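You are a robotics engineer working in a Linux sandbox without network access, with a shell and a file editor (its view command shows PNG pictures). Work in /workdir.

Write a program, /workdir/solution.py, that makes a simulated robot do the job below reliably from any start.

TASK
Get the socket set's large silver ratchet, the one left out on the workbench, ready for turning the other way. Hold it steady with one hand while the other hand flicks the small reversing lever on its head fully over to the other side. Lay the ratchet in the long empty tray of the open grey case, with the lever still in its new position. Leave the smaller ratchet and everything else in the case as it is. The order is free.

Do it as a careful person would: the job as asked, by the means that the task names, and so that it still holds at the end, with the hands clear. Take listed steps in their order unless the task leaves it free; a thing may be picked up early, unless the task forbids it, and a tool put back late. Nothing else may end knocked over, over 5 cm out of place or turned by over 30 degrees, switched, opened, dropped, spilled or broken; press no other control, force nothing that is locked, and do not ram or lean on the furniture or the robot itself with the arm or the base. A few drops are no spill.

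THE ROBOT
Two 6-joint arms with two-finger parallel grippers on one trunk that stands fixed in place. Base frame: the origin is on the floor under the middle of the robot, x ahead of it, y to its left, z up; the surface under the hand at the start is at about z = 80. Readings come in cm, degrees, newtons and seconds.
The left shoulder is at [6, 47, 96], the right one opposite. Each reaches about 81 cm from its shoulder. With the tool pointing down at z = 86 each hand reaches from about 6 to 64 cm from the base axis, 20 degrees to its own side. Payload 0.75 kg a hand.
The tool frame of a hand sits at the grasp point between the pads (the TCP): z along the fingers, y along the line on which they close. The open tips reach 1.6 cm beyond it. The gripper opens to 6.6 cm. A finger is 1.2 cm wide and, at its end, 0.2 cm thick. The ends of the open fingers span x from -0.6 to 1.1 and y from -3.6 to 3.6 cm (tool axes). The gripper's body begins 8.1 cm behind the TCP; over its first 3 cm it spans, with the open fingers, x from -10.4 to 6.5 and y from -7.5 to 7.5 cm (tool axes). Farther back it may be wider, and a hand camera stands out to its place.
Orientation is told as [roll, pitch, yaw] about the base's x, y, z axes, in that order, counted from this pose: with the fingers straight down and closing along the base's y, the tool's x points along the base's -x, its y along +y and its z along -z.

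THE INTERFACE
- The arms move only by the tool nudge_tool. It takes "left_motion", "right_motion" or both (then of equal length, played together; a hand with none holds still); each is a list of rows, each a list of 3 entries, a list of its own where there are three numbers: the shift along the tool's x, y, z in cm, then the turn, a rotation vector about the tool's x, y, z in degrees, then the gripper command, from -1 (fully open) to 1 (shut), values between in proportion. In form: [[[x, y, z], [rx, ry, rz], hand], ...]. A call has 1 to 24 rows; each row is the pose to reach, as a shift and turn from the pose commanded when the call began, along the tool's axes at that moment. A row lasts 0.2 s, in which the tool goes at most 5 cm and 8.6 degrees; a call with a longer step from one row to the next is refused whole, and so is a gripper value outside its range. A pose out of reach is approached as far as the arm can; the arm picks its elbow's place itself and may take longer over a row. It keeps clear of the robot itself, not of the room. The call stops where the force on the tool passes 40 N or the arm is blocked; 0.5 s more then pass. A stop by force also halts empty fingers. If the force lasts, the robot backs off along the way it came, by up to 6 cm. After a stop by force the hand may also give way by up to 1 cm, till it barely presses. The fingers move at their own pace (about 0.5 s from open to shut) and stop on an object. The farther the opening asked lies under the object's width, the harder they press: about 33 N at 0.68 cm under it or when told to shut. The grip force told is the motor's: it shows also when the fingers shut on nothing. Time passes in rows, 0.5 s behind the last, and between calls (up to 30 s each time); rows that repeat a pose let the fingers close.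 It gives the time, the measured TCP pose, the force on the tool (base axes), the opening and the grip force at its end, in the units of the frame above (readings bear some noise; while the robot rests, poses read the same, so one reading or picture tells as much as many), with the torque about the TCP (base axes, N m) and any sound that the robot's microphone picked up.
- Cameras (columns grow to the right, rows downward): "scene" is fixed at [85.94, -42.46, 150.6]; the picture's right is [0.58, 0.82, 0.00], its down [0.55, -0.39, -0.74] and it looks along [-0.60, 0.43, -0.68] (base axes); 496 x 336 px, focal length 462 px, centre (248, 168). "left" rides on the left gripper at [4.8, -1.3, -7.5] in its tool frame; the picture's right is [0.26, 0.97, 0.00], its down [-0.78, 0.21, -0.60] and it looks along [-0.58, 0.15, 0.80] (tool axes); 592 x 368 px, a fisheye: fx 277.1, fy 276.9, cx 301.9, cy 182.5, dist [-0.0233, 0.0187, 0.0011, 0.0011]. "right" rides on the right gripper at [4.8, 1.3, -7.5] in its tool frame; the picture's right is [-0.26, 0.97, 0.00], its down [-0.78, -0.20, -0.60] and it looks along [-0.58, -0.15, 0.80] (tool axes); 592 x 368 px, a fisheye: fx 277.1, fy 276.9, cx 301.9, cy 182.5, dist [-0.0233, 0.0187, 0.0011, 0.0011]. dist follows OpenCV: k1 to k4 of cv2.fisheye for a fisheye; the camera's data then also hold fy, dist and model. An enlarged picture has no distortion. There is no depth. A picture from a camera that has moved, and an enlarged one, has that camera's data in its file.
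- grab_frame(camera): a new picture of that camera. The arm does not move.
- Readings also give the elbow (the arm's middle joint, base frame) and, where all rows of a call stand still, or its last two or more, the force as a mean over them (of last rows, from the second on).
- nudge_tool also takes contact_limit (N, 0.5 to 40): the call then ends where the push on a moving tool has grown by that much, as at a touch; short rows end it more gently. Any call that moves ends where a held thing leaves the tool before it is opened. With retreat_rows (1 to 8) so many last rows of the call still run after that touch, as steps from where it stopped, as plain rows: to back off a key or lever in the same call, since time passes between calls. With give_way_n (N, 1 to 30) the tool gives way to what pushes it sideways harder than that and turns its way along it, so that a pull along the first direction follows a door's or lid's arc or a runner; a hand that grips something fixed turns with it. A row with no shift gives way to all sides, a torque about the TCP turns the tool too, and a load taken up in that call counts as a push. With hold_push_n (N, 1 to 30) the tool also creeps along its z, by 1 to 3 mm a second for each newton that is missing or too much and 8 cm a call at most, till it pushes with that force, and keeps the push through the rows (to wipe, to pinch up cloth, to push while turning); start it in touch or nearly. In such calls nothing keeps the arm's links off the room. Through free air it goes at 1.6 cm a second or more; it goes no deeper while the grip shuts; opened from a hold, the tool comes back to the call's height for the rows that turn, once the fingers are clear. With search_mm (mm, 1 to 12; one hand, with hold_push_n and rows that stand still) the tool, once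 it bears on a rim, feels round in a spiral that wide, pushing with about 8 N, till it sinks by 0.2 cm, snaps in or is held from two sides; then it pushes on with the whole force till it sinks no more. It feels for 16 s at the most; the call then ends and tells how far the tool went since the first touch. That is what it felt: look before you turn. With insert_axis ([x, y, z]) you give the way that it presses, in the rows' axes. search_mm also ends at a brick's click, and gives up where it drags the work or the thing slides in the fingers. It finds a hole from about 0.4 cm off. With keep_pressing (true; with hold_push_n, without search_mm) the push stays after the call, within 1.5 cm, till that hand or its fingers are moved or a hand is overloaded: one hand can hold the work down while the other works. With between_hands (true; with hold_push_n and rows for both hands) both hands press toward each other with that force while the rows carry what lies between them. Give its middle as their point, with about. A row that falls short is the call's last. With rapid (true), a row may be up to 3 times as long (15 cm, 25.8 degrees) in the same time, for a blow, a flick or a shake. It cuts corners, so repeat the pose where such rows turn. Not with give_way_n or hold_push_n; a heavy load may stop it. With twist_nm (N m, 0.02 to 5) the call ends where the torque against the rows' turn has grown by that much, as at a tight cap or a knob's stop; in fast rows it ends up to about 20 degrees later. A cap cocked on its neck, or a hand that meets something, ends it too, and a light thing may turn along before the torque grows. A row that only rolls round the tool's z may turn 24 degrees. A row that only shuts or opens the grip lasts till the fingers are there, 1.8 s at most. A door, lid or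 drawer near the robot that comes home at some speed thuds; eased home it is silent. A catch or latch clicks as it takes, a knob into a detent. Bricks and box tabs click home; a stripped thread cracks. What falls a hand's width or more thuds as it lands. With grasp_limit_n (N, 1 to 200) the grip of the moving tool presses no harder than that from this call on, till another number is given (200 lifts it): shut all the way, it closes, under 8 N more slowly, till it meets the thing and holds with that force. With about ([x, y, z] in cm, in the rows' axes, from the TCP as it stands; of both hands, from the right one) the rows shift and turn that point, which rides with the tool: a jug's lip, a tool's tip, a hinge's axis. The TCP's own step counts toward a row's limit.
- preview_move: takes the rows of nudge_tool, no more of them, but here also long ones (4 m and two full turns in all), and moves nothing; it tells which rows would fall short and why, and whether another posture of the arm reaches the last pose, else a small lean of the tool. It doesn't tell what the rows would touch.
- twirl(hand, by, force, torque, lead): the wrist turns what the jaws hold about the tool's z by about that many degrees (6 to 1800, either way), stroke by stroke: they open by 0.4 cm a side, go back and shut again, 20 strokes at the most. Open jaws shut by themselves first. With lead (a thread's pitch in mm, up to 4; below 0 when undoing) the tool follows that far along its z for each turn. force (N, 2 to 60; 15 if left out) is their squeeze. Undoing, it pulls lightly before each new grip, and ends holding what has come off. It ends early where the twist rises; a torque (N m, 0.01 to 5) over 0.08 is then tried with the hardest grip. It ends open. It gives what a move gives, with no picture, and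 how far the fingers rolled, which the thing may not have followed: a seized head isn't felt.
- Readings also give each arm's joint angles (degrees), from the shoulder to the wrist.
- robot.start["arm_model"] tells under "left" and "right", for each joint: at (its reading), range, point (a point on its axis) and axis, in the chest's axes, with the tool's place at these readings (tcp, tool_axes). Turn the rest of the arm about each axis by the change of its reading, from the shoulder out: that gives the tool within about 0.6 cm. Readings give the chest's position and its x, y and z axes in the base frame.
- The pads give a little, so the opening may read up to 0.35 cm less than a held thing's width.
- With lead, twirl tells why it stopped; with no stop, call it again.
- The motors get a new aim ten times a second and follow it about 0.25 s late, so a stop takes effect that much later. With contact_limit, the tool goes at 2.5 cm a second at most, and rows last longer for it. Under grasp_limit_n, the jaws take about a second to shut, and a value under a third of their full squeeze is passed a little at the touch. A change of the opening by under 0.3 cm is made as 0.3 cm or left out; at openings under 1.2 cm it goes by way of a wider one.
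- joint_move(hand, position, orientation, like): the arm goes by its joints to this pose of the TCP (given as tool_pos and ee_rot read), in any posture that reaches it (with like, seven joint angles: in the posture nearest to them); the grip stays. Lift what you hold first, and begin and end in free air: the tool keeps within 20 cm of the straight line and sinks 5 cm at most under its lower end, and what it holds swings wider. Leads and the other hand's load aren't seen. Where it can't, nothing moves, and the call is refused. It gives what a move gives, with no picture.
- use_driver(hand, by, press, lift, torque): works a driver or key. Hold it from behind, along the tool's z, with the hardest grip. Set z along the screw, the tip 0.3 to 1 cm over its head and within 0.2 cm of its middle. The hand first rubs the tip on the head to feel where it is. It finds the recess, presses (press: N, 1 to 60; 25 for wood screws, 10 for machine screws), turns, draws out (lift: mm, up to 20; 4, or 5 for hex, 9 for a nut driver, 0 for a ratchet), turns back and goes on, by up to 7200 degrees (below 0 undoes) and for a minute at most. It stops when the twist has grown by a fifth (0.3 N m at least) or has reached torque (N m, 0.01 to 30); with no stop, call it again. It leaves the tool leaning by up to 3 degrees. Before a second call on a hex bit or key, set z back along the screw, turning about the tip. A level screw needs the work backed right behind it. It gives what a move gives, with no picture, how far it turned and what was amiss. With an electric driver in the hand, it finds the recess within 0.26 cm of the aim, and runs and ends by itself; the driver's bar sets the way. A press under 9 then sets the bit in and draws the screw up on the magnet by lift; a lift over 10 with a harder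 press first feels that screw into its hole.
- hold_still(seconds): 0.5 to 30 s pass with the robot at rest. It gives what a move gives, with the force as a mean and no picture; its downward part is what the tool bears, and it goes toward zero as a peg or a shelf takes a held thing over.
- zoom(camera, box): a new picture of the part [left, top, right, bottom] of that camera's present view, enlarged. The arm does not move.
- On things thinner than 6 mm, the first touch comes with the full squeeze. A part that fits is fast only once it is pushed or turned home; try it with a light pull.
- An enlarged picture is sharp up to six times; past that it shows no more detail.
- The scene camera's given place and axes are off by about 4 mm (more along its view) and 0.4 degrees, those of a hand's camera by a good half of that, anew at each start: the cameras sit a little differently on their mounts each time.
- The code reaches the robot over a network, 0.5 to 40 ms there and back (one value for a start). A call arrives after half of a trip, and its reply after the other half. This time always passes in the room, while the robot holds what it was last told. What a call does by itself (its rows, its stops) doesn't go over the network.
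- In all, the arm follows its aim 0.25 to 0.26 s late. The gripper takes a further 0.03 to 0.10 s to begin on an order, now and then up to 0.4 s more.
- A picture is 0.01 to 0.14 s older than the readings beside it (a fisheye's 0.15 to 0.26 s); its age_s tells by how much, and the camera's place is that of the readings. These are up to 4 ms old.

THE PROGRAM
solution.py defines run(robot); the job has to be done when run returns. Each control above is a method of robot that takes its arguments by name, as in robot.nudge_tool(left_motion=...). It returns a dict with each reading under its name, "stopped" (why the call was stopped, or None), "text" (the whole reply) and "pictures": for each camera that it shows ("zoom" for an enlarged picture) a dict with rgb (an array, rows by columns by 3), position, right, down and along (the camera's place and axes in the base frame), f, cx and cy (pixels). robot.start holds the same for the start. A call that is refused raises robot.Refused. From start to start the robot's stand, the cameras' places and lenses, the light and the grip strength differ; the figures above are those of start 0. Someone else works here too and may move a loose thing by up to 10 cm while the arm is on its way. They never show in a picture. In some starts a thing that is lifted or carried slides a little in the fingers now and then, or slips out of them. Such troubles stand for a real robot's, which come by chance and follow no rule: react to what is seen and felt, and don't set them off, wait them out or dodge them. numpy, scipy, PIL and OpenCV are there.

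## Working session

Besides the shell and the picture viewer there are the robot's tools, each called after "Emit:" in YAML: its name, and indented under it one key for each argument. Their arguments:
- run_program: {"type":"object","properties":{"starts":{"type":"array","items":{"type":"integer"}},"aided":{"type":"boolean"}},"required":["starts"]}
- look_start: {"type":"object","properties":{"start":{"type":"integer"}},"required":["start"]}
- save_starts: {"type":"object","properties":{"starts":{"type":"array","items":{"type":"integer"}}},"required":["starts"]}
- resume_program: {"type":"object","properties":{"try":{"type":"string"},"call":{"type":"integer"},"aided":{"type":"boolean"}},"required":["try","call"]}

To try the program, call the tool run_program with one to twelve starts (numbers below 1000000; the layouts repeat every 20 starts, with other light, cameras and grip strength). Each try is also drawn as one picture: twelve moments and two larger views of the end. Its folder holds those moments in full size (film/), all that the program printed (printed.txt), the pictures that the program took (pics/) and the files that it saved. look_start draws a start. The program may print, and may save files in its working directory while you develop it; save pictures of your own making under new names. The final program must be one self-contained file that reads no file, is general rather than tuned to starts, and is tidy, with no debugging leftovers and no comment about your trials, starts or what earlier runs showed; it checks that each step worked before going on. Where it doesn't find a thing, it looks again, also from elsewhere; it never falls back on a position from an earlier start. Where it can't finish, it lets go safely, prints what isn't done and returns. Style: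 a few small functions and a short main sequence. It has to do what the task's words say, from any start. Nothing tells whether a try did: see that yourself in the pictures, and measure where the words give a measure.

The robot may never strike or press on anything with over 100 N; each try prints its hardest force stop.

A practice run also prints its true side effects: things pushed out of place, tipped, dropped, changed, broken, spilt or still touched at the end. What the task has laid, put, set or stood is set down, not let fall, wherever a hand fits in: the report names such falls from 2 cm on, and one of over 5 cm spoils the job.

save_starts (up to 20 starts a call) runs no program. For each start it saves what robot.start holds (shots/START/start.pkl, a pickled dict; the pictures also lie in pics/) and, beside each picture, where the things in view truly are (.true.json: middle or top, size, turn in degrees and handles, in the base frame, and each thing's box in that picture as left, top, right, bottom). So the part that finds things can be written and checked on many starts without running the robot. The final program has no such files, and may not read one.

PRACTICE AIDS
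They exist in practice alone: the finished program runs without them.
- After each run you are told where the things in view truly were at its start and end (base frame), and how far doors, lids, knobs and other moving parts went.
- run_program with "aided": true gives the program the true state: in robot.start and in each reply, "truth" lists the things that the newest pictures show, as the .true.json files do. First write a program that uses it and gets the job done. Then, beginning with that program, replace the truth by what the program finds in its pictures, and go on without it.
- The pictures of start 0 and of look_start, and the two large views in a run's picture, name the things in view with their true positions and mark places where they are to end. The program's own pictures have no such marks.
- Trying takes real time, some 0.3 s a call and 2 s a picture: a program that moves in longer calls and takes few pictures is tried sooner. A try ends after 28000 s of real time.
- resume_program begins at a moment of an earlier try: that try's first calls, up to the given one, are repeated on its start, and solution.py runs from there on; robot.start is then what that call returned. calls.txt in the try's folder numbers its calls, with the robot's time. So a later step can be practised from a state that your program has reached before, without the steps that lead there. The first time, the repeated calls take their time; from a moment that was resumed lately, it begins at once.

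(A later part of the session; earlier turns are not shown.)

```bash
mkdir -p /workdir/dev; cd /workdir; cat > dev/lib0.py <<'E'
import pickle, time
import cv2
import numpy as np
from scipy.spatial.transform import Rotation as Rot

DOWN = np.diag([-1.0, 1.0, -1.0])


def rpy(roll, pitch, yaw):
    return Rot.from_euler("xyz", [roll, pitch, yaw], degrees=True).as_matrix() @ DOWN


class Bot:
    def __init__(self, robot):
        self.robot = robot
        self.last = robot.start
        self.grip = {"left": -1.0, "right": -1.0}
        self.n = 0
        self.log = []

    def pose(self, hand):
        return np.array(self.last[hand + "_tool_pos"], float), rpy(*self.last[hand + "_ee_rot"])

    def keep(self, r, tag=""):
        self.log.append((tag, r))
        return r

    def dump(self):
        pickle.dump(self.log, open("log.pkl", "wb"))

    def move(self, hand, pos=None, rot=None, grip=None, step=3.0, settle=1, **kw):
        p, R = self.pose(hand)
        pos = p if pos is None else np.asarray(pos, float)
        rot = R if rot is None else rot
        if grip is not None:
            self.grip[hand] = grip
        shift = R.T @ (pos - p)
        turn = Rot.from_matrix(R.T @ rot).as_rotvec(degrees=True)
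        n = int(max(1, np.ceil(np.linalg.norm(shift) / step), np.ceil(np.linalg.norm(turn) / 8)))
        n = min(n, 24 - settle)
        rows = [[(shift * k / n).tolist(), (turn * k / n).tolist(), self.grip[hand]] for k in list(range(1, n + 1)) + [n] * settle]
        self.last = self.keep(self.robot.nudge_tool(**{hand + "_motion": rows}, **kw), "move " + hand)
        q, Q = self.pose(hand)
        print(hand, "aim", pos.round(2), "got", q, self.last[hand + "_ee_rot"], "F", self.last[hand + "_wrist_force"], "w", self.last[hand + "_gripper_width"], self.last["stopped"])
        return self.last

    def frame(self, cam, tag=""):
        return self.keep(self.robot.grab_frame(camera=cam), tag)["pictures"][cam]

    def zoom(self, cam, box, tag=""):
        return self.keep(self.robot.zoom(camera=cam, box=[int(v) for v in box]), tag)["pictures"]["zoom"]


def project(pic, pts):
    d = (np.atleast_2d(pts) - pic["position"]) @ np.array([pic["right"], pic["down"], pic["along"]]).T
    if pic.get("model") == "fisheye":
        r = np.hypot(d[:, 0], d[:, 1]) + 1e-9
        th = np.arctan2(r, d[:, 2])
        k = pic["dist"]
        s = th * (1 + k[0] * th**2 + k[1] * th**4 + k[2] * th**6 + k[3] * th**8) / r
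    else:
        s = 1 / d[:, 2]
    return np.c_[pic["cx"] + pic["f"] * s * d[:, 0], pic["cy"] + pic.get("fy", pic["f"]) * s * d[:, 1]]


def truth(r, name):
    t = r["truth"]
    t = t["things"] if isinstance(t, dict) else t
    return next((x for x in t if x["name"] == name), None)
E
cat > dev/e1.py <<'E'

def run(robot):
    b = Bot(robot)
    print(type(robot.start["truth"]), str(robot.start["truth"])[:600])
    lev = np.array(truth(robot.start, "large ratchet reversing lever")["pivot"])
    cen = np.array(truth(robot.start, "large ratchet")["centre"])
    sc = robot.start["pictures"]["scene"]
    u, v = project(sc, cen)[0]
    b.zoom("scene", [u - 62, v - 42, u + 62, v + 42])
    u, v = project(sc, lev)[0]
    b.zoom("scene", [u - 30, v - 20, u + 30, v + 20])
    b.move("right", [30, -35, 105])
    r = b.move("left", lev + [0, 0, 12], rpy(0, 0, 100))
    print(r["text"], r.keys(), r["pictures"].keys())
    for h in (8, 4):
        b.move("left", lev + [0, 0, h], rpy(0, 0, 100))
        p = b.frame("left")
        u, v = project(p, lev)[0]
        z = b.zoom("left", [u - 100, max(0, v - 70), u + 100, v + 70])
        print({k: v for k, v in z.items() if k != "rgb"})
    b.move("left", lev + [0, 0, 4], rpy(0, 0, 100), grip=1, settle=4)
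    p = b.frame("left")
    u, v = project(p, lev)[0]
    z = b.zoom("left", [u - 100, max(0, v - 70), u + 100, v + 70])
    b.move("left", lev + [0, 0, 6], rpy(0, 0, 10), grip=-1, settle=4)
    b.move("left", lev + [0, 0, 4], rpy(0, 0, 10), grip=-1, settle=4)
    p = b.frame("left")
    u, v = project(p, lev)[0]
    z = b.zoom("left", [u - 100, max(0, v - 70), u + 100, v + 70])
    b.dump()
E
cat dev/lib0.py dev/e1.py > solution.py
```

```text
(no output)
```

Emit:
run_program:
  starts: [0]
  aided: true

```text
start 0: the program ran to its end; ended at 9 s after 17 calls; force stops 0; side effects: none; picture: runs/002_start0/film.png
truly, at the start (base frame, cm): large ratchet middle [34.5, -14.4, 81.3], turned -80.0 degrees; large ratchet reversing lever middle [33.3, -8.5, 82.5], turned to -24.0 degrees (shut -24.0, open 24.0); case parts tray top [56.9, -10.0, 80.8], turned -90.0 degrees; large ratchet release button middle [33.0, -6.2, 82.6], slid to -0.0 (shut 0.0, open 0.2); quarter drive socket middle [51.4, -31.8, 82.6], turned -21.0 degrees; quarter drive socket middle [51.4, 12.0, 82.6], turned 98.0 degrees; quarter drive socket middle [52.9, -31.8, 82.6], turned -173.0 degrees; quarter drive socket middle [52.8, 12.0, 82.6], turned -9.0 degrees; quarter drive socket middle [54.4, -31.8, 82.6], turned 159.0 degrees; quarter drive socket middle [54.2, 12.0, 82.6], turned 36.0 degrees; quarter drive socket middle [55.9, -31.8, 82.6], turned -12.0 degrees; quarter drive socket middle [55.7, 12.0, 82.6], turned -105.0 degrees; quarter drive socket middle [57.5, -31.8, 82.6], turned 81.0 degrees; quarter drive socket middle [57.4, 12.0, 82.6], turned 90.0 degrees; quarter drive socket middle [59.2, -31.8, 82.6], turned 153.0 degrees; flange nut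 middle [56.0, 18.2, 82.3], turned -90.0 degrees
truly, at the end (base frame, cm): large ratchet middle [34.5, -14.4, 81.3], turned -80.0 degrees; large ratchet reversing lever middle [33.3, -8.5, 82.5], turned to -24.0 degrees (shut -24.0, open 24.0); case parts tray top [56.9, -10.0, 80.8], turned -90.0 degrees; large ratchet release button middle [33.0, -6.2, 82.6], slid to -0.0 (shut 0.0, open 0.2); quarter drive socket middle [51.4, 12.0, 82.6], turned 98.0 degrees; quarter drive socket middle [52.8, 12.0, 82.6], turned -9.0 degrees; quarter drive socket middle [54.2, 12.0, 82.6], turned 36.0 degrees; quarter drive socket middle [55.7, 12.0, 82.6], turned -105.0 degrees; quarter drive socket middle [51.4, -31.8, 82.6], turned -21.0 degrees; quarter drive socket middle [57.4, 12.0, 82.6], turned 90.0 degrees; quarter drive socket middle [52.9, -31.8, 82.6], turned -173.0 degrees; quarter drive socket middle [54.4, -31.8, 82.6], turned 159.0 degrees; quarter drive socket middle [59.1, 12.0, 82.6], turned 88.0 degrees; quarter drive socket middle [55.9, -31.8, 82.6], turned -12.0 degrees; flange nut middle [56.0, 18.2, 82.3], turned -90.0 degrees; quarter drive socket middle [61.0, 12.0, 82.6], turned 89.0 degrees
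truly, parts that move: large ratchet reversing lever turns from -24 (shut) to 24 (open) degrees: -24 at the start, -24 to -24 on the way, -24 at the end; large ratchet release button slides from 0 (shut) to 2 (open) mm: -0 at the start, -0 to -0 on the way, -0 at the end
-0.5, 1.0, -0.1] F [11.4, 7.1, 6.9] w 6.59 None
left aim [33.4 -8.3 94.4] got [ 30.33  -1.45 102.88] [0.2, 0.2, 30.5] F [-3.9, 8.0, -0.8] w 6.59 None
time_s: 3.1
left_tool_pos: [30.33, -1.45, 102.88]
left_ee_rot: [0.2, 0.2, 30.5]
left_wrist_force: [-3.9, 8.0, -0.8]
left_torque: [-0.36, -0.26, 0.01]
left_gripper_width: 6.59
left_gripper_force: 0.2
left_joint angles: [63.3, 51.0, 0.0, 14.1, 0.2, 115.0, 93.9]
left_elbow: [18.21, 22.82, 110.3]
left hand out of reach, approached as far as the arm can: row 5 (row 5: the arm is stretched; short by 1.3 cm and 8.0 degrees)
right_tool_pos: [30.16, -34.85, 104.68]
right_ee_rot: [-0.5, 1.1, -0.1]
right_wrist_force: [11.3, 6.9, 5.8]
right_torque: [-0.26, 0.3, -0.02]
right_gripper_width: 6.59
right_gripper_force: 0.0
right_joint angles: [26.7, -15.9, 0.0, 109.4, 0.1, 87.7, 26.7]
right_elbow: [3.8, -48.1, 126.51]
left joints allow a turn about the tool's z of: [270.0, -80.0]
chest position: [0.01, -0.01, 95.98]
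chest axes: [[1.0, 0.0, 0.0], [0.0, 1.0, 0.0], [0.0, 0.0, 1.0]] dict_keys(['stopped', 'text', 'time_s', 'left_tool_pos', 'left_ee_rot', 'left_wrist_force', 'left_torque', 'left_gripper_width', 'left_gripper_force', 'left_joint angles', 'left_elbow', 'left hand out of reach, approached as far as the arm can', 'right_tool_pos', 'right_ee_rot', 'right_wrist_force', 'right_torque', 'right_gripper_width', 'right_gripper_force', 'right_joint angles', 'right_elbow', "left joints allow a turn about the tool's z of", 'chest position', 'chest axes', 'truth', 'pictures']) dict_keys([])
left aim [33.4 -8.3 90.4] got [ 30.66  -2.12 101.64] [-0.2, 0.2, 38.3] F [0.7, -0.8, 4.4] w 6.59 None
{'position': array([ 27.63,  -6.03, 109.22]), 'right': array([-0.7991,  0.6012, -0.0021]), 'down': array([0.4834, 0.6447, 0.5921]), 'along': array([ 0.3573,  0.4722, -0.8059]), 'f': 603.2, 'cx': 498.0, 'cy': 670.2, 'age_s': 0.238}
left aim [33.4 -8.3 86.4] got [31.64 -4.2  95.63] [0.2, 0.2, 61.5] F [2.3, -3.6, 4.6] w 6.59 None
{'position': array([ 30.43,  -9.  , 103.14]), 'right': array([-0.9717,  0.2363,  0.004 ]), 'down': array([0.1923, 0.7805, 0.5948]), 'along': array([ 0.1374,  0.5787, -0.8039]), 'f': 633.2, 'cx': 425.6, 'cy': 677.1, 'age_s': 0.22}
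left aim [33.4 -8.3 86.4] got [31.77 -4.48 94.19] [0.5, -0.1, 65.4] F [5.6, -9.4, 4.3] w 0.0 None
left aim [33.4 -8.3 88.4] got [31.85 -4.7  94.24] [-0.1, 0.0, 61.1] F [-3.9, 9.6, -0.1] w 6.59 None
left aim [33.4 -8.3 86.4] got [32.01 -5.   93.07] [0.0, 0.0, 53.9] F [-2.9, 8.3, 0.9] w 6.59 None
```

```bash
cd /workdir; ls runs/002_start0 runs/002_start0/pics; cat runs/002_start0/calls.txt | cut -c1-200; cat > dev/mont.py <<'E'
import sys,cv2,numpy as np
def mont(ims,cols,w=None,out='/workdir/pics/m.png',labels=None,rgb=False):
    ims=[cv2.imread(i) if isinstance(i,str) else (i[...,::-1] if rgb and i.ndim==3 else i) for i in ims]
    ims=[cv2.cvtColor(i,cv2.COLOR_GRAY2BGR) if i.ndim==2 else i for i in ims]
    if w: ims=[cv2.resize(i,(w,int(i.shape[0]*w/i.shape[1])),interpolation=cv2.INTER_AREA if i.shape[1]>w else cv2.INTER_CUBIC) for i in ims]
    H=max(i.shape[0] for i in ims);W=max(i.shape[1] for i in ims)
    rows=-(-len(ims)//cols)
    M=np.zeros((rows*H,cols*W,3),np.uint8)
    for k,i in enumerate(ims):
        M[k//cols*H:k//cols*H+i.shape[0],k%cols*W:k%cols*W+i.shape[1]]=i
        if labels: cv2.putText(M,str(labels[k]),(k%cols*W+4,k//cols*H+14),0,0.45,(0,255,0),1)
    cv2.imwrite(out,M)
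if __name__=='__main__':
    mont(sys.argv[3:],int(sys.argv[1]),int(sys.argv[2]),labels=[s.split('/')[-1][:-4] for s in sys.argv[3:]])
E
python3 dev/mont.py 3 520 runs/002_start0/pics/*zoom*.png; python3 -c "
from PIL import Image;import glob
for f in sorted(glob.glob('/workdir/runs/002_start0/pics/*.png')): print(f,Image.open(f).size)"
```

```text
runs/002_start0:
calls.txt
film
film.png
log.pkl
pics
printed.txt
solution.py

runs/002_start0/pics:
000_left.json
000_left.png
000_right.json
000_right.png
000_scene.json
000_scene.png
001_zoom.json
001_zoom.png
002_zoom.json
002_zoom.png
006_left.json
006_left.png
007_zoom.json
007_zoom.png
010_left.json
010_left.png
011_zoom.json
011_zoom.png
013_left.json
013_left.png
014_zoom.json
014_zoom.png
017_left.json
017_left.png
018_zoom.json
018_zoom.png
1 0.0 s zoom
2 0.1 s zoom
3 1.6 s nudge_tool
4 3.1 s nudge_tool
5 4.0 s nudge_tool
6 4.0 s grab_frame
7 4.0 s zoom
8 5.4 s nudge_tool
9 5.4 s grab_frame
10 5.4 s zoom
11 6.6 s nudge_tool
12 6.6 s grab_frame
13 6.6 s zoom
14 7.9 s nudge_tool
15 8.8 s nudge_tool
16 8.8 s grab_frame
17 8.8 s zoom
/workdir/runs/002_start0/pics/000_left.png (592, 368)
/workdir/runs/002_start0/pics/000_right.png (592, 368)
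/workdir/runs/002_start0/pics/000_scene.png (496, 336)
/workdir/runs/002_start0/pics/001_zoom.png (496, 336)
/workdir/runs/002_start0/pics/002_zoom.png (496, 336)
/workdir/runs/002_start0/pics/006_left.png (592, 368)
/workdir/runs/002_start0/pics/007_zoom.png (592, 592)
/workdir/runs/002_start0/pics/010_left.png (592, 368)
/workdir/runs/002_start0/pics/011_zoom.png (592, 592)
/workdir/runs/002_start0/pics/013_left.png (592, 368)
/workdir/runs/002_start0/pics/014_zoom.png (592, 592)
/workdir/runs/002_start0/pics/017_left.png (592, 368)
/workdir/runs/002_start0/pics/018_zoom.png (592, 592)
```

View /workdir/pics/m.png

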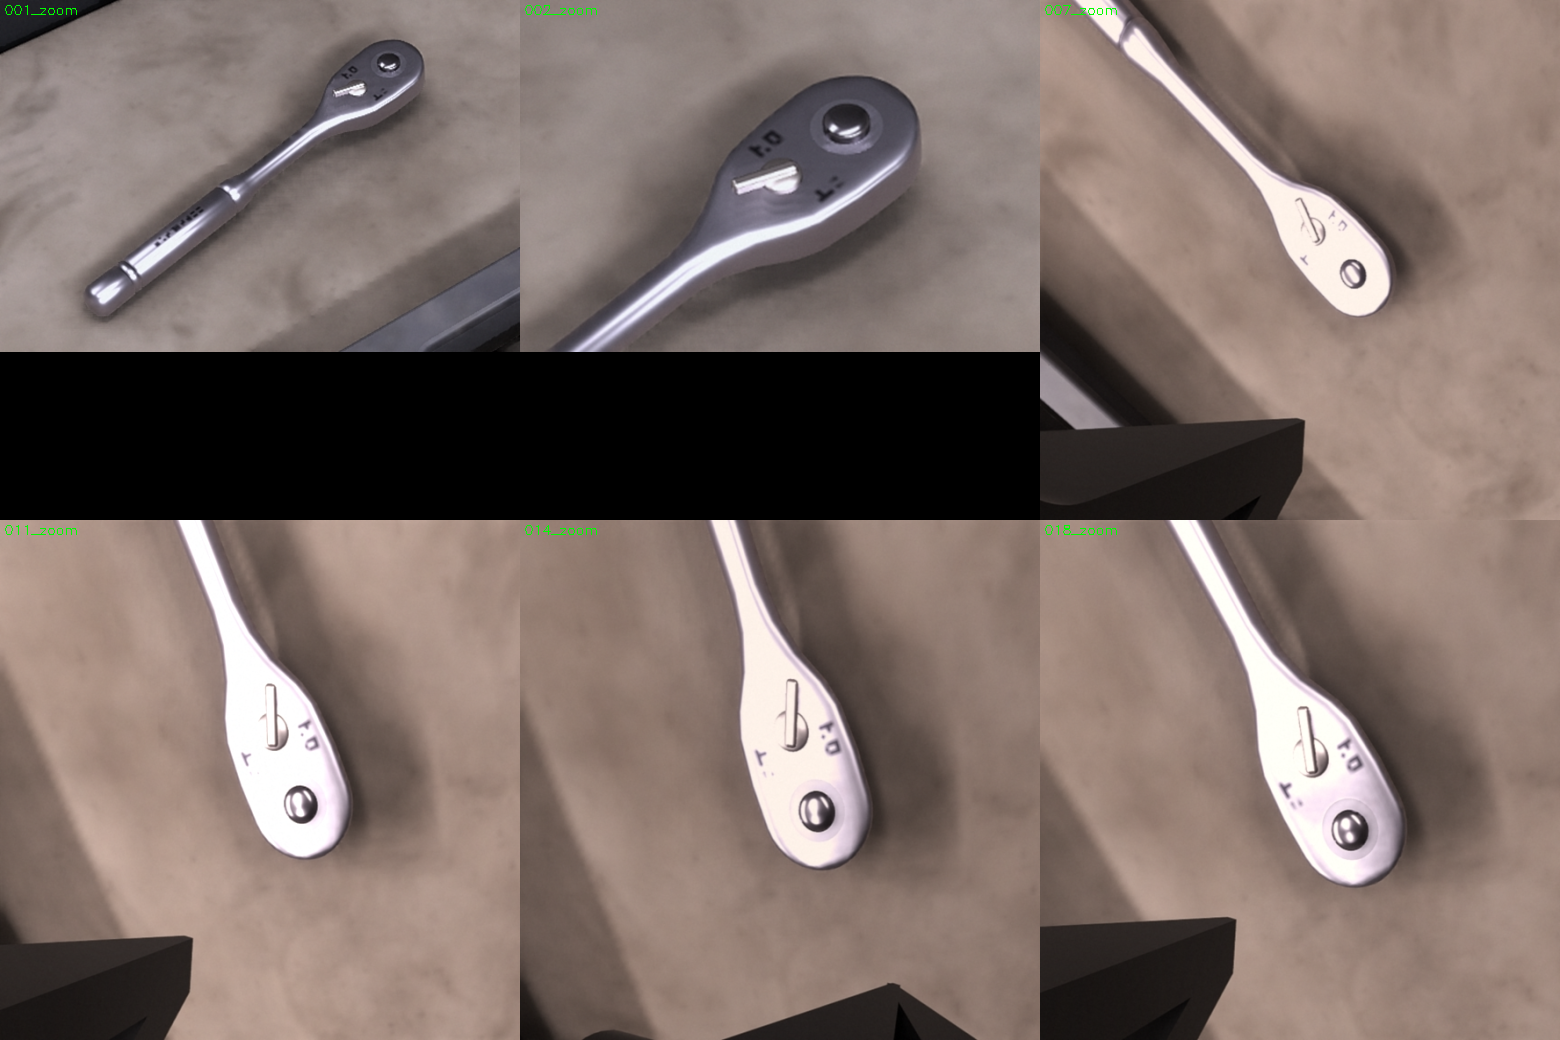

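```bash
cd /workdir; cat >> dev/lib0.py <<'E'


def leaning(out, lean):
    """Tool axes: camera side faces against `out`, wrist leans toward `out`."""
    out = np.array([out[0], out[1], 0.0]); out /= np.linalg.norm(out)
    up = np.array([0, 0, 1.0])
    a = np.radians(lean)
    z = -np.cos(a) * up - np.sin(a) * out
    x = -np.cos(a) * out + np.sin(a) * up
    return np.c_[x, np.cross(z, x), z]
E
cat > dev/e2.py <<'E'

def box(p, pt, w, h):
    u, v = project(p, pt)[0]
    H, W = p["rgb"].shape[:2]
    u = np.clip(u, w, W - w); v = np.clip(v, h, H - h)
    return [u - w, v - h, u + w, v + h]

def run(robot):
    b = Bot(robot)
    lev = np.array(truth(robot.start, "large ratchet reversing lever")["pivot"])
    t = truth(robot.start, "large ratchet")
    cen = np.array(t["centre"]); a = np.radians(t["yaw"]); ax = np.array([np.cos(a), np.sin(a), 0])
    b.move("left", [24, 24, 102], leaning(-ax, 0))
    b.move("right", [24, -24, 102], leaning(ax, 0))
    sc = b.frame("scene", "scene")
    b.zoom("scene", box(sc, cen, 75, 60), "scene_r")
    b.zoom("scene", box(sc, lev, 30, 25), "scene_h")
    for h in (14, 7, 3):
        b.move("right", cen + [0, 0, h], leaning(ax, 30), settle=2)
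        p = b.frame("right", f"right{h}")
    b.move("right", cen + [0, 0, 12], leaning(ax, 30))
    b.move("right", [24, -24, 102], leaning(ax, 0))
    for h in (8, 4):
        b.move("left", lev + [0, 0, h], leaning(-ax, 20), settle=2)
        p = b.frame("left", f"left{h}")
        b.zoom("left", box(p, lev, 120, 120), f"leftz{h}")
    b.move("left", grip=0.5, settle=3)
    p = b.frame("left", "lefthalf")
    b.zoom("left", box(p, b.pose("left")[0], 100, 100), "leftzhalf")
    b.move("left", lev + [0, 0, 12], leaning(-ax, 20))
    b.dump()
E
cat dev/lib0.py dev/e2.py > solution.py
```

```text
(no output)
```

Emit:
run_program:
  starts: [2,15]
  aided: true

```text
start 2: the program ran to its end; ended at 23 s after 23 calls; force stops 0; side effects: none; picture: runs/003_start2/film.png
truly, at the start (base frame, cm): large ratchet middle [39.5, -4.4, 81.3], turned -80.0 degrees; large ratchet reversing lever middle [38.3, 1.5, 82.5], turned to -24.0 degrees (shut -24.0, open 24.0); case parts tray top [61.9, 0.0, 80.8], turned -90.0 degrees; large ratchet release button middle [38.0, 3.8, 82.6], slid to -0.0 (shut 0.0, open 0.2); quarter drive socket middle [56.4, 22.0, 82.6], turned 98.0 degrees; quarter drive socket middle [57.8, 22.0, 82.6], turned -9.0 degrees; quarter drive socket middle [59.2, 22.0, 82.6], turned 36.0 degrees; quarter drive socket middle [60.7, 22.0, 82.6], turned -105.0 degrees; quarter drive socket middle [62.4, 22.0, 82.6], turned 90.0 degrees; flange nut middle [61.0, 28.2, 82.3], turned -90.0 degrees; quarter drive socket middle [64.1, 22.0, 82.6], turned 88.0 degrees; wide stud washer middle [61.0, 28.2, 81.9], turned -90.0 degrees; quarter drive socket middle [56.4, -21.8, 82.6], turned -21.0 degrees; quarter drive socket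 middle [57.9, -21.8, 82.6], turned -173.0 degrees; quarter drive socket middle [66.0, 22.0, 82.6], turned 89.0 degrees; quarter drive socket middle [59.4, -21.8, 82.6], turned 159.0 degrees
truly, at the end (base frame, cm): large ratchet middle [39.5, -4.4, 81.3], turned -80.0 degrees; large ratchet reversing lever middle [38.3, 1.5, 82.5], turned to -24.0 degrees (shut -24.0, open 24.0); case parts tray top [61.9, 0.0, 80.8], turned -90.0 degrees; large ratchet release button middle [38.0, 3.8, 82.6], slid to -0.0 (shut 0.0, open 0.2); quarter drive socket middle [56.4, 22.0, 82.6], turned 98.0 degrees; quarter drive socket middle [57.8, 22.0, 82.6], turned -9.0 degrees; quarter drive socket middle [59.2, 22.0, 82.6], turned 36.0 degrees; quarter drive socket middle [56.4, -21.8, 82.6], turned -21.0 degrees; quarter drive socket middle [60.7, 22.0, 82.6], turned -105.0 degrees; quarter drive socket middle [57.9, -21.8, 82.6], turned -173.0 degrees; quarter drive socket middle [62.4, 22.0, 82.6], turned 90.0 degrees; quarter drive socket middle [59.4, -21.8, 82.6], turned 159.0 degrees; socket set case middle [67.7, 0.0, 81.9], turned -90.0 degrees; quarter drive socket middle [60.9, -21.8, 82.6], turned -12.0 degrees; quarter drive socket middle [64.1, 22.0, 82.6], turned 88.0 degrees; small ratchet middle [70.2, 10.2, 83.0], turned -90.0 degrees
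truly, parts that move: large ratchet reversing lever turns from -24 (shut) to 24 (open) degrees: -24 at the start, -24 to -24 on the way, -24 at the end; large ratchet release button slides from 0 (shut) to 2 (open) mm: -0 at the start, -0 to -0 on the way, -0 at the end; large ratchet square drive turns from 0 (shut) to 360 (open) degrees: 0 at the start, 0 to 0 on the way, 0 at the end
left aim [ 24.  24. 102.] got [ 24.16  23.74 101.89] [-0.1, 0.4, 99.5] F [7.8, -11.2, 2.5] w 6.6 None
right aim [ 24. -24. 102.] got [ 24.19 -23.97 101.71] [-0.2, -0.3, -79.8] F [8.3, 10.6, 4.7] w 6.6 None
right aim [39.5 -4.4 95.3] got [39.14 -4.7  96.1 ] [0.3, 30.2, -80.0] F [-10.4, -8.8, -0.3] w 6.6 None
right aim [39.5 -4.4 88.3] got [39.76 -4.03 88.71] [0.6, 30.6, -79.7] F [0.5, -0.3, 4.9] w 6.6 None
right aim [39.5 -4.4 84.3] got [39.51 -4.3  84.21] [-0.1, 30.0, -80.0] F [2.9, 1.7, 5.9] w 6.6 None
right aim [39.5 -4.4 93.3] got [39.22 -4.6  90.62] [-2.5, 28.5, -81.0] F [-1.4, -0.9, -9.0] w 6.6 None
right aim [ 24. -24. 102.] got [ 24.12 -23.93 102.78] [1.7, 1.0, -80.1] F [9.2, 9.9, 1.7] w 6.6 None
left aim [38.4  1.7 90.4] got [38.16  1.97 90.83] [-0.1, 19.9, 100.0] F [-9.2, 10.7, 1.7] w 6.6 None
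left aim [38.4  1.7 86.4] got [38.65  1.3  86.99] [-0.5, 20.6, 99.9] F [2.9, -3.8, 5.4] w 6.6 None
left aim [38.65  1.3  86.99] got [38.56  1.31 86.8 ] [-0.2, 20.5, 99.9] F [-2.4, 1.4, 4.3] w 1.62 None
left aim [38.4  1.7 94.4] got [38.13  1.88 92.23] [1.1, 18.2, 100.0] F [-4.2, 4.0, -8.1] w 1.62 None

start 15: the program ran to its end; ended at 23 s after 23 calls; force stops 0; side effects: none; picture: runs/003_start15/film.png
truly, at the start (base frame, cm): large ratchet middle [39.5, -9.4, 81.3], turned -80.0 degrees; large ratchet reversing lever middle [38.3, -3.5, 82.5], turned to -24.0 degrees (shut -24.0, open 24.0); case parts tray top [61.9, -5.0, 80.8], turned -90.0 degrees; large ratchet release button middle [38.0, -1.2, 82.6], slid to -0.0 (shut 0.0, open 0.2); quarter drive socket middle [56.4, -26.8, 82.6], turned -21.0 degrees; quarter drive socket middle [57.9, -26.8, 82.6], turned -173.0 degrees; quarter drive socket middle [59.4, -26.8, 82.6], turned 159.0 degrees; quarter drive socket middle [60.9, -26.8, 82.6], turned -12.0 degrees; quarter drive socket middle [56.4, 17.0, 82.6], turned 98.0 degrees; quarter drive socket middle [62.5, -26.8, 82.6], turned 81.0 degrees; quarter drive socket middle [57.8, 17.0, 82.6], turned -9.0 degrees; quarter drive socket middle [64.2, -26.8, 82.6], turned 153.0 degrees; quarter drive socket middle [59.2, 17.0, 82.6], turned 36.0 degrees; quarter drive socket middle [60.7, 17.0, 82.6], turned -105.0 degrees; quarter drive socket middle [66.0, -26.8, 82.6], turned 87.0 degrees; quarter drive socket middle [62.4, 17.0, 82.6], turned 90.0 degrees
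truly, at the end (base frame, cm): large ratchet middle [39.5, -9.4, 81.3], turned -80.0 degrees; large ratchet reversing lever middle [38.3, -3.5, 82.5], turned to -24.0 degrees (shut -24.0, open 24.0); case parts tray top [61.9, -5.0, 80.8], turned -90.0 degrees; large ratchet release button middle [38.0, -1.2, 82.6], slid to -0.0 (shut 0.0, open 0.2); quarter drive socket middle [56.4, 17.0, 82.6], turned 98.0 degrees; quarter drive socket middle [57.8, 17.0, 82.6], turned -9.0 degrees; quarter drive socket middle [59.2, 17.0, 82.6], turned 36.0 degrees; quarter drive socket middle [56.4, -26.8, 82.6], turned -21.0 degrees; quarter drive socket middle [57.9, -26.8, 82.6], turned -173.0 degrees; quarter drive socket middle [59.4, -26.8, 82.6], turned 159.0 degrees; socket set case middle [67.7, -5.0, 81.9], turned -90.0 degrees; quarter drive socket middle [60.9, -26.8, 82.6], turned -12.0 degrees; small ratchet middle [70.2, 5.2, 83.0], turned -90.0 degrees; quarter drive socket middle [62.5, -26.8, 82.6], turned 81.0 degrees; quarter drive socket middle [64.2, -26.8, 82.6], turned 153.0 degrees; spinner handle middle [73.5, 4.3, 82.5], turned -91.0 degrees
truly, parts that move: large ratchet reversing lever turns from -24 (shut) to 24 (open) degrees: -24 at the start, -24 to -24 on the way, -24 at the end; large ratchet release button slides from 0 (shut) to 2 (open) mm: -0 at the start, -0 to -0 on the way, -0 at the end
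left aim [ 24.  24. 102.] got [ 23.99  23.78 101.82] [0.2, -0.3, 99.7] F [8.0, -10.6, 4.6] w 6.6 None
right aim [ 24. -24. 102.] got [ 24.23 -23.85 101.84] [0.1, -0.2, -80.0] F [9.3, 9.9, 2.0] w 6.6 None
right aim [39.5 -9.4 95.3] got [39.07 -9.73 95.68] [-0.1, 29.9, -79.7] F [-13.6, -10.4, -1.9] w 6.6 None
right aim [39.5 -9.4 88.3] got [39.81 -9.06 88.88] [0.8, 30.5, -79.4] F [3.8, 2.6, 7.3] w 6.6 None
right aim [39.5 -9.4 84.3] got [39.52 -9.37 84.32] [0.3, 30.0, -80.2] F [4.1, 2.4, 5.7] w 6.6 None
right aim [39.5 -9.4 93.3] got [39.09 -9.65 90.96] [-2.6, 28.7, -81.3] F [-1.4, 0.1, -9.0] w 6.6 None
right aim [ 24. -24. 102.] got [ 24.4  -23.88 102.83] [1.6, 0.8, -80.0] F [9.7, 10.7, 3.2] w 6.6 None
left aim [38.4 -3.3 90.4] got [38.67 -3.03 91.39] [-0.3, 20.3, 100.3] F [-14.2, 20.4, -3.2] w 6.6 None
left aim [38.4 -3.3 86.4] got [38.45 -3.53 86.93] [-0.3, 20.9, 100.0] F [3.4, -4.0, 6.1] w 6.6 None
left aim [38.45 -3.53 86.93] got [38.36 -3.55 86.6 ] [-0.1, 20.7, 99.8] F [2.5, -3.6, 3.9] w 1.68 None
left aim [38.4 -3.3 94.4] got [38.16 -3.28 91.67] [1.3, 17.3, 100.4] F [-0.8, 1.2, -8.5] w 1.68 None
```

```bash
cd /workdir; cat > dev/show.py <<'E'
import sys,pickle
sys.path.insert(0,'/workdir/dev')
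from mont import mont
def pics(run):
    out=[]
    for tag,r in pickle.load(open(f'/workdir/runs/{run}/log.pkl','rb')):
        for c,p in r.get('pictures',{}).items(): out.append((tag,p,r))
    return out
if __name__=='__main__':
    run=sys.argv[1]; cols=int(sys.argv[2]); w=int(sys.argv[3]); sel=sys.argv[4:]
    P=[(t,p) for ru in run.split(',') for t,p,r in pics(ru) if not sel or any(t.startswith(s) for s in sel)]
    mont([p['rgb'] for t,p in P],cols,w,labels=[t for t,p in P],rgb=True)
E
python3 dev/show.py 003_start2 4 480
```

```text
(no output)
```

View /workdir/pics/m.png

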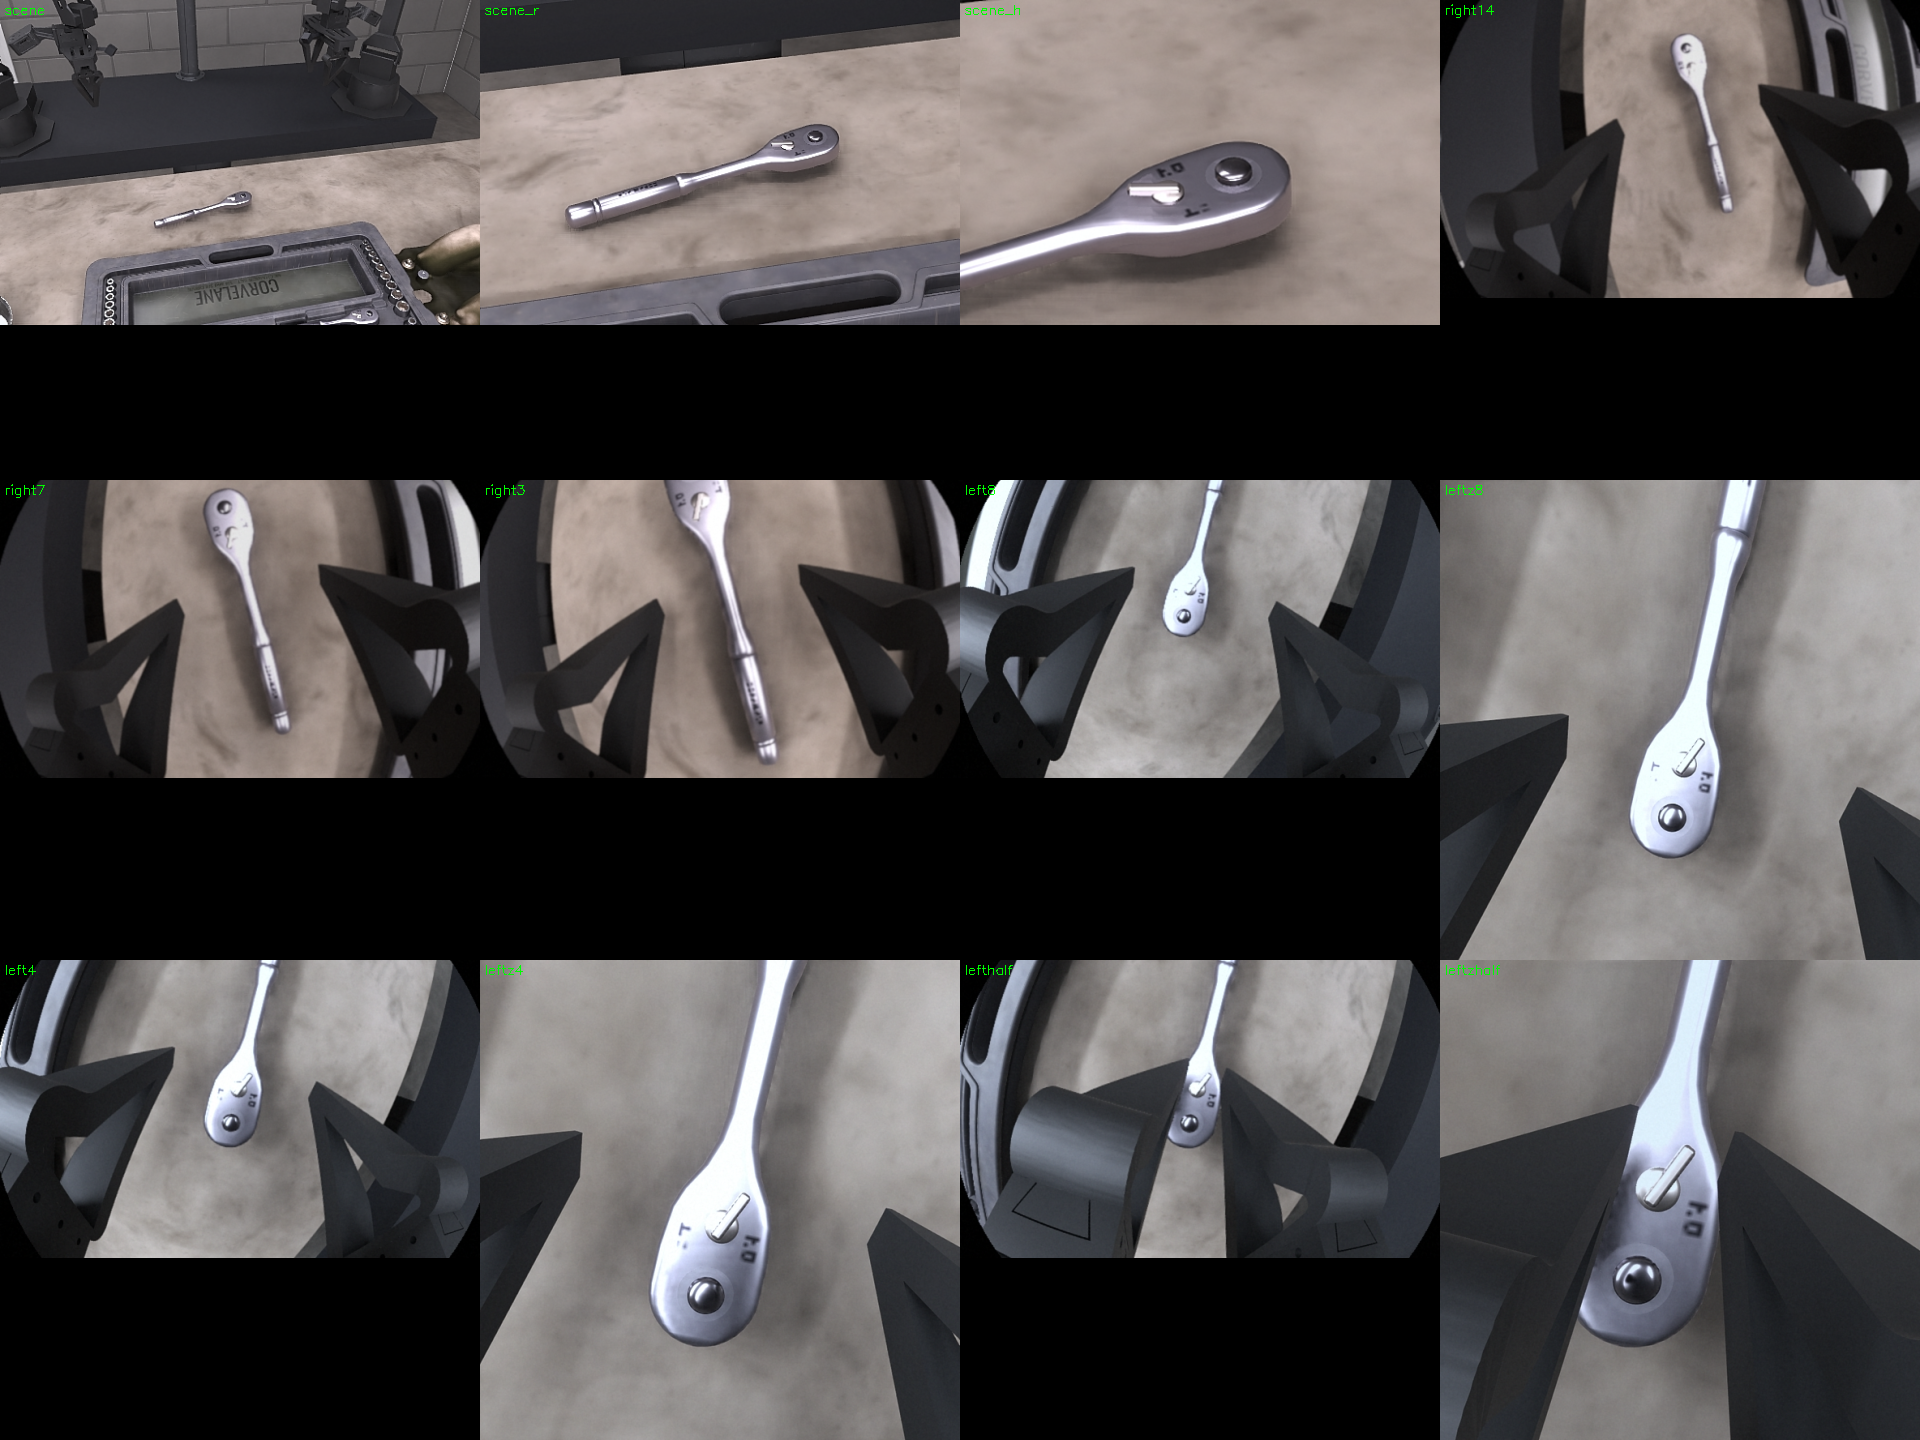

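```bash
cd /workdir; cat > dev/rect.py <<'E'
import sys; sys.path.insert(0,'/workdir/dev')
from lib0 import *
from show import pics
from mont import mont
def rect(p,o,eu,ev,ur,vr,res):
    us=np.arange(ur[0],ur[1],res); vs=np.arange(vr[0],vr[1],res)
    U,V=np.meshgrid(us,vs)
    P=o+U[...,None]*eu+V[...,None]*ev
    uv=project(p,P.reshape(-1,3)).reshape(*U.shape,2).astype(np.float32)-0.5
    return cv2.remap(p['rgb'],uv[...,0],uv[...,1],cv2.INTER_CUBIC)
def grid(im,ur,vr,res,step=1):
    im=im.copy()
    for u in np.arange(np.ceil(ur[0]),ur[1],step):
        for v in np.arange(np.ceil(vr[0]),vr[1],step):
            cv2.circle(im,(int(round((u-ur[0])/res)),int(round((v-vr[0])/res))),2 if (u==0 and v==0) else 1,(255,0,0) if (u==0 or v==0) else (0,255,0),-1)
    return im
if __name__=='__main__':
    a=np.radians(-80); t=np.radians(3.3)
    eu=np.array([np.cos(a)*np.cos(t),np.sin(a)*np.cos(t),-np.sin(t)]); ev=np.array([np.sin(a),-np.cos(a),0])
    ims=[];L=[]
    for run,o in (('003_start2',[38.4,1.7,82.4]),('003_start15',[38.4,-3.3,82.4])):
        for tag,p,r in pics(run):
            if tag in('scene_r','right14','right7','right3','left8','leftz4'):
                ims.append(grid(rect(p,np.array(o),eu,ev,(-6,18),(-3,3),0.03),(-6,18),(-3,3),0.03)); L.append(run+tag)
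    ims=[ims[i//2+6*(i%2)] for i in range(12)];L=[L[i//2+6*(i%2)] for i in range(12)]
    mont(ims,2,labels=L,rgb=True)
E
python3 dev/rect.py
```

```text
(no output)
```

View /workdir/pics/m.png

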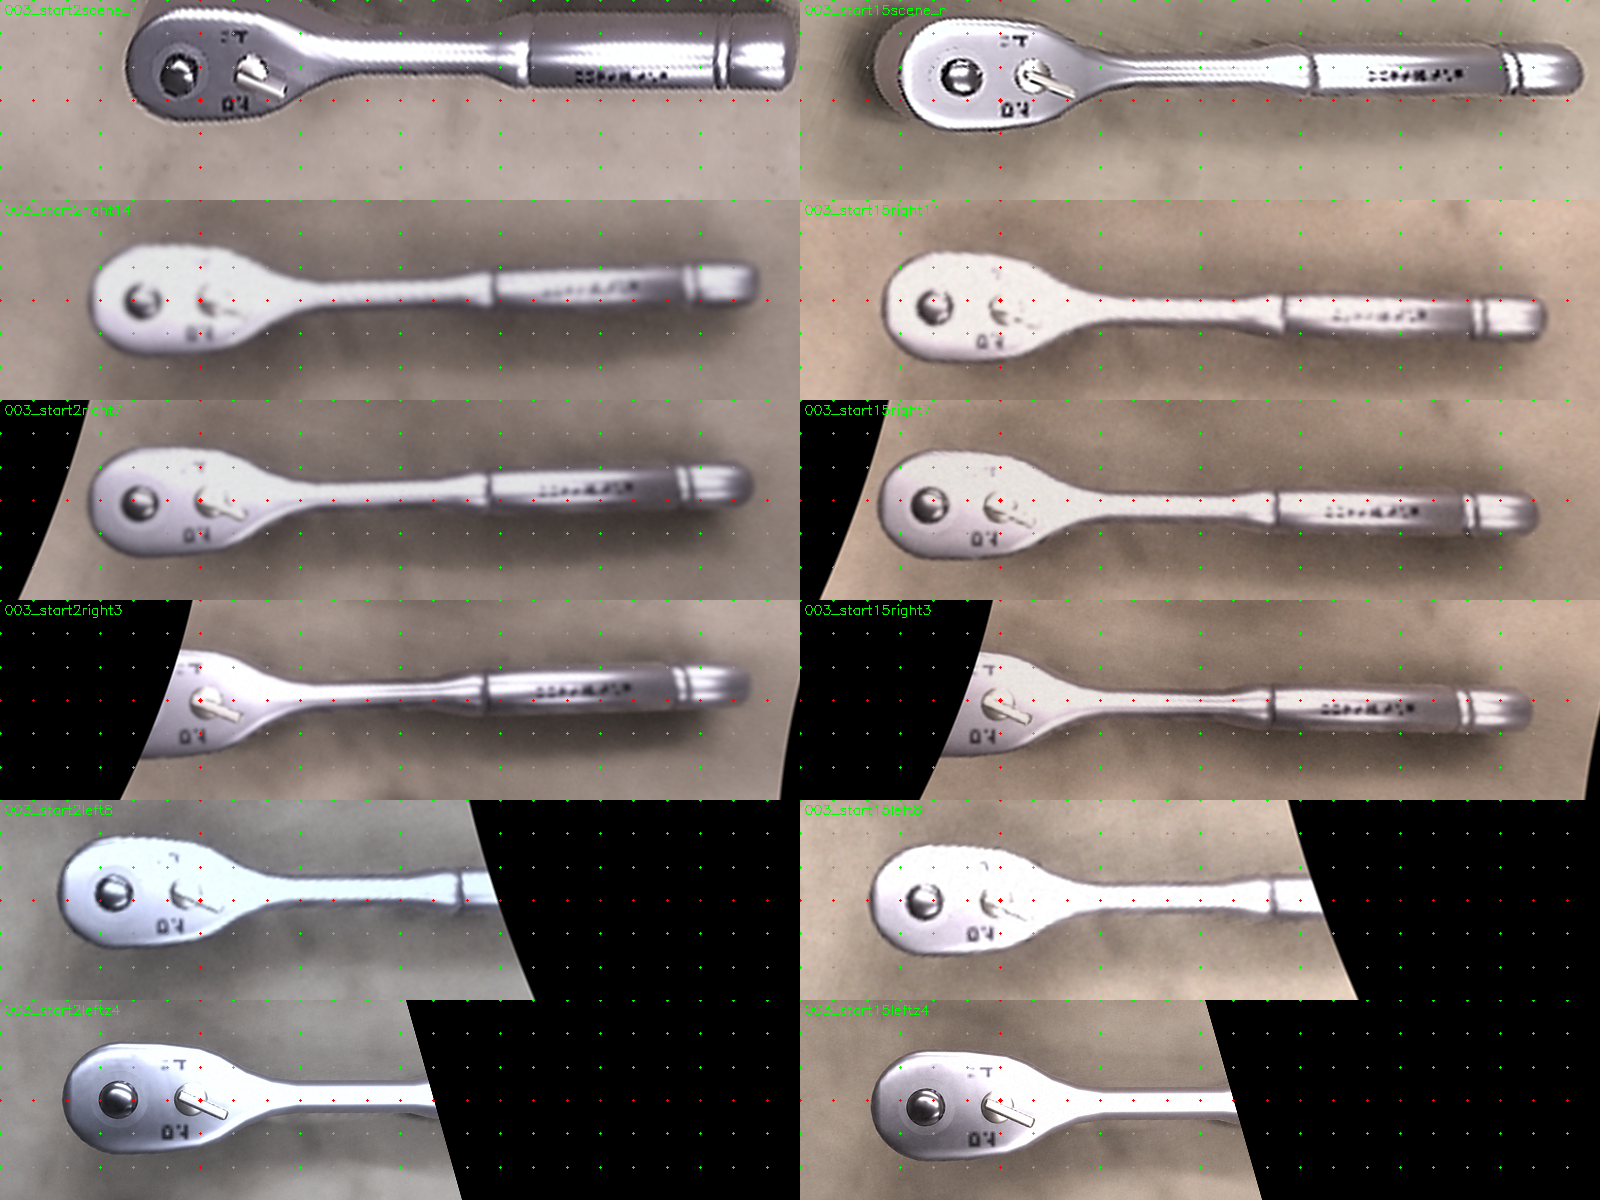

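```bash
cd /workdir; cat > dev/e3.py <<'E'

def box(p, pt, w, h):
    u, v = project(p, pt)[0]
    H, W = p["rgb"].shape[:2]
    u = np.clip(u, w, W - w); v = np.clip(v, h, H - h)
    return [u - w, v - h, u + w, v + h]

def run(robot):
    b = Bot(robot)
    lev = np.array(truth(robot.start, "large ratchet reversing lever")["pivot"])
    t = truth(robot.start, "large ratchet")
    cen = np.array(t["centre"]); a = np.radians(t["yaw"]); ax = np.array([np.cos(a), np.sin(a), 0])
    b.move("left", [24, 24, 102], leaning(-ax, 0))
    b.move("right", [24, -24, 102], leaning(ax, 0))
    b.move("left", lev + [0, 6, 12], leaning(-ax, 15), settle=2)
    b.move("left", lev + [0, 6, 7], leaning(-ax, 15), settle=2)
    for g in (-1, 0, 0.4, 1):
        b.move("left", grip=g, settle=4)
        p = b.frame("left", f"tips{g}")
        P, R = b.pose("left")
        b.zoom("left", box(p, P + 1.6 * R[:, 2], *( (120, 120) if g == -1 else (70, 70))), f"tipz{g}")
    R = leaning(-ax, 15)
    side = np.cross([0, 0, 1], ax)
    for name, d in (("z", np.array([0, 0, -1.0])), ("side", side), ("ax", ax)):
        cmd = 0
        for s in [0.3] * 5 + [-0.3] * 12 + [0.3] * 7:
            cmd += s
            r = robot.nudge_tool(left_motion=[[(R.T @ d * s).tolist(), [0, 0, 0], 1]])
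            b.keep(r, f"step {name} {cmd:.1f}")
            q = np.array(r["left_tool_pos"]) - lev
            print(name, round(cmd, 1), np.round([q @ ax, q @ side, q[2]], 2), r["left_ee_rot"], r["left_wrist_force"], r["left_joint angles"])
    b.dump()
E
cat dev/lib0.py dev/e3.py > solution.py
```

```text
(no output)
```

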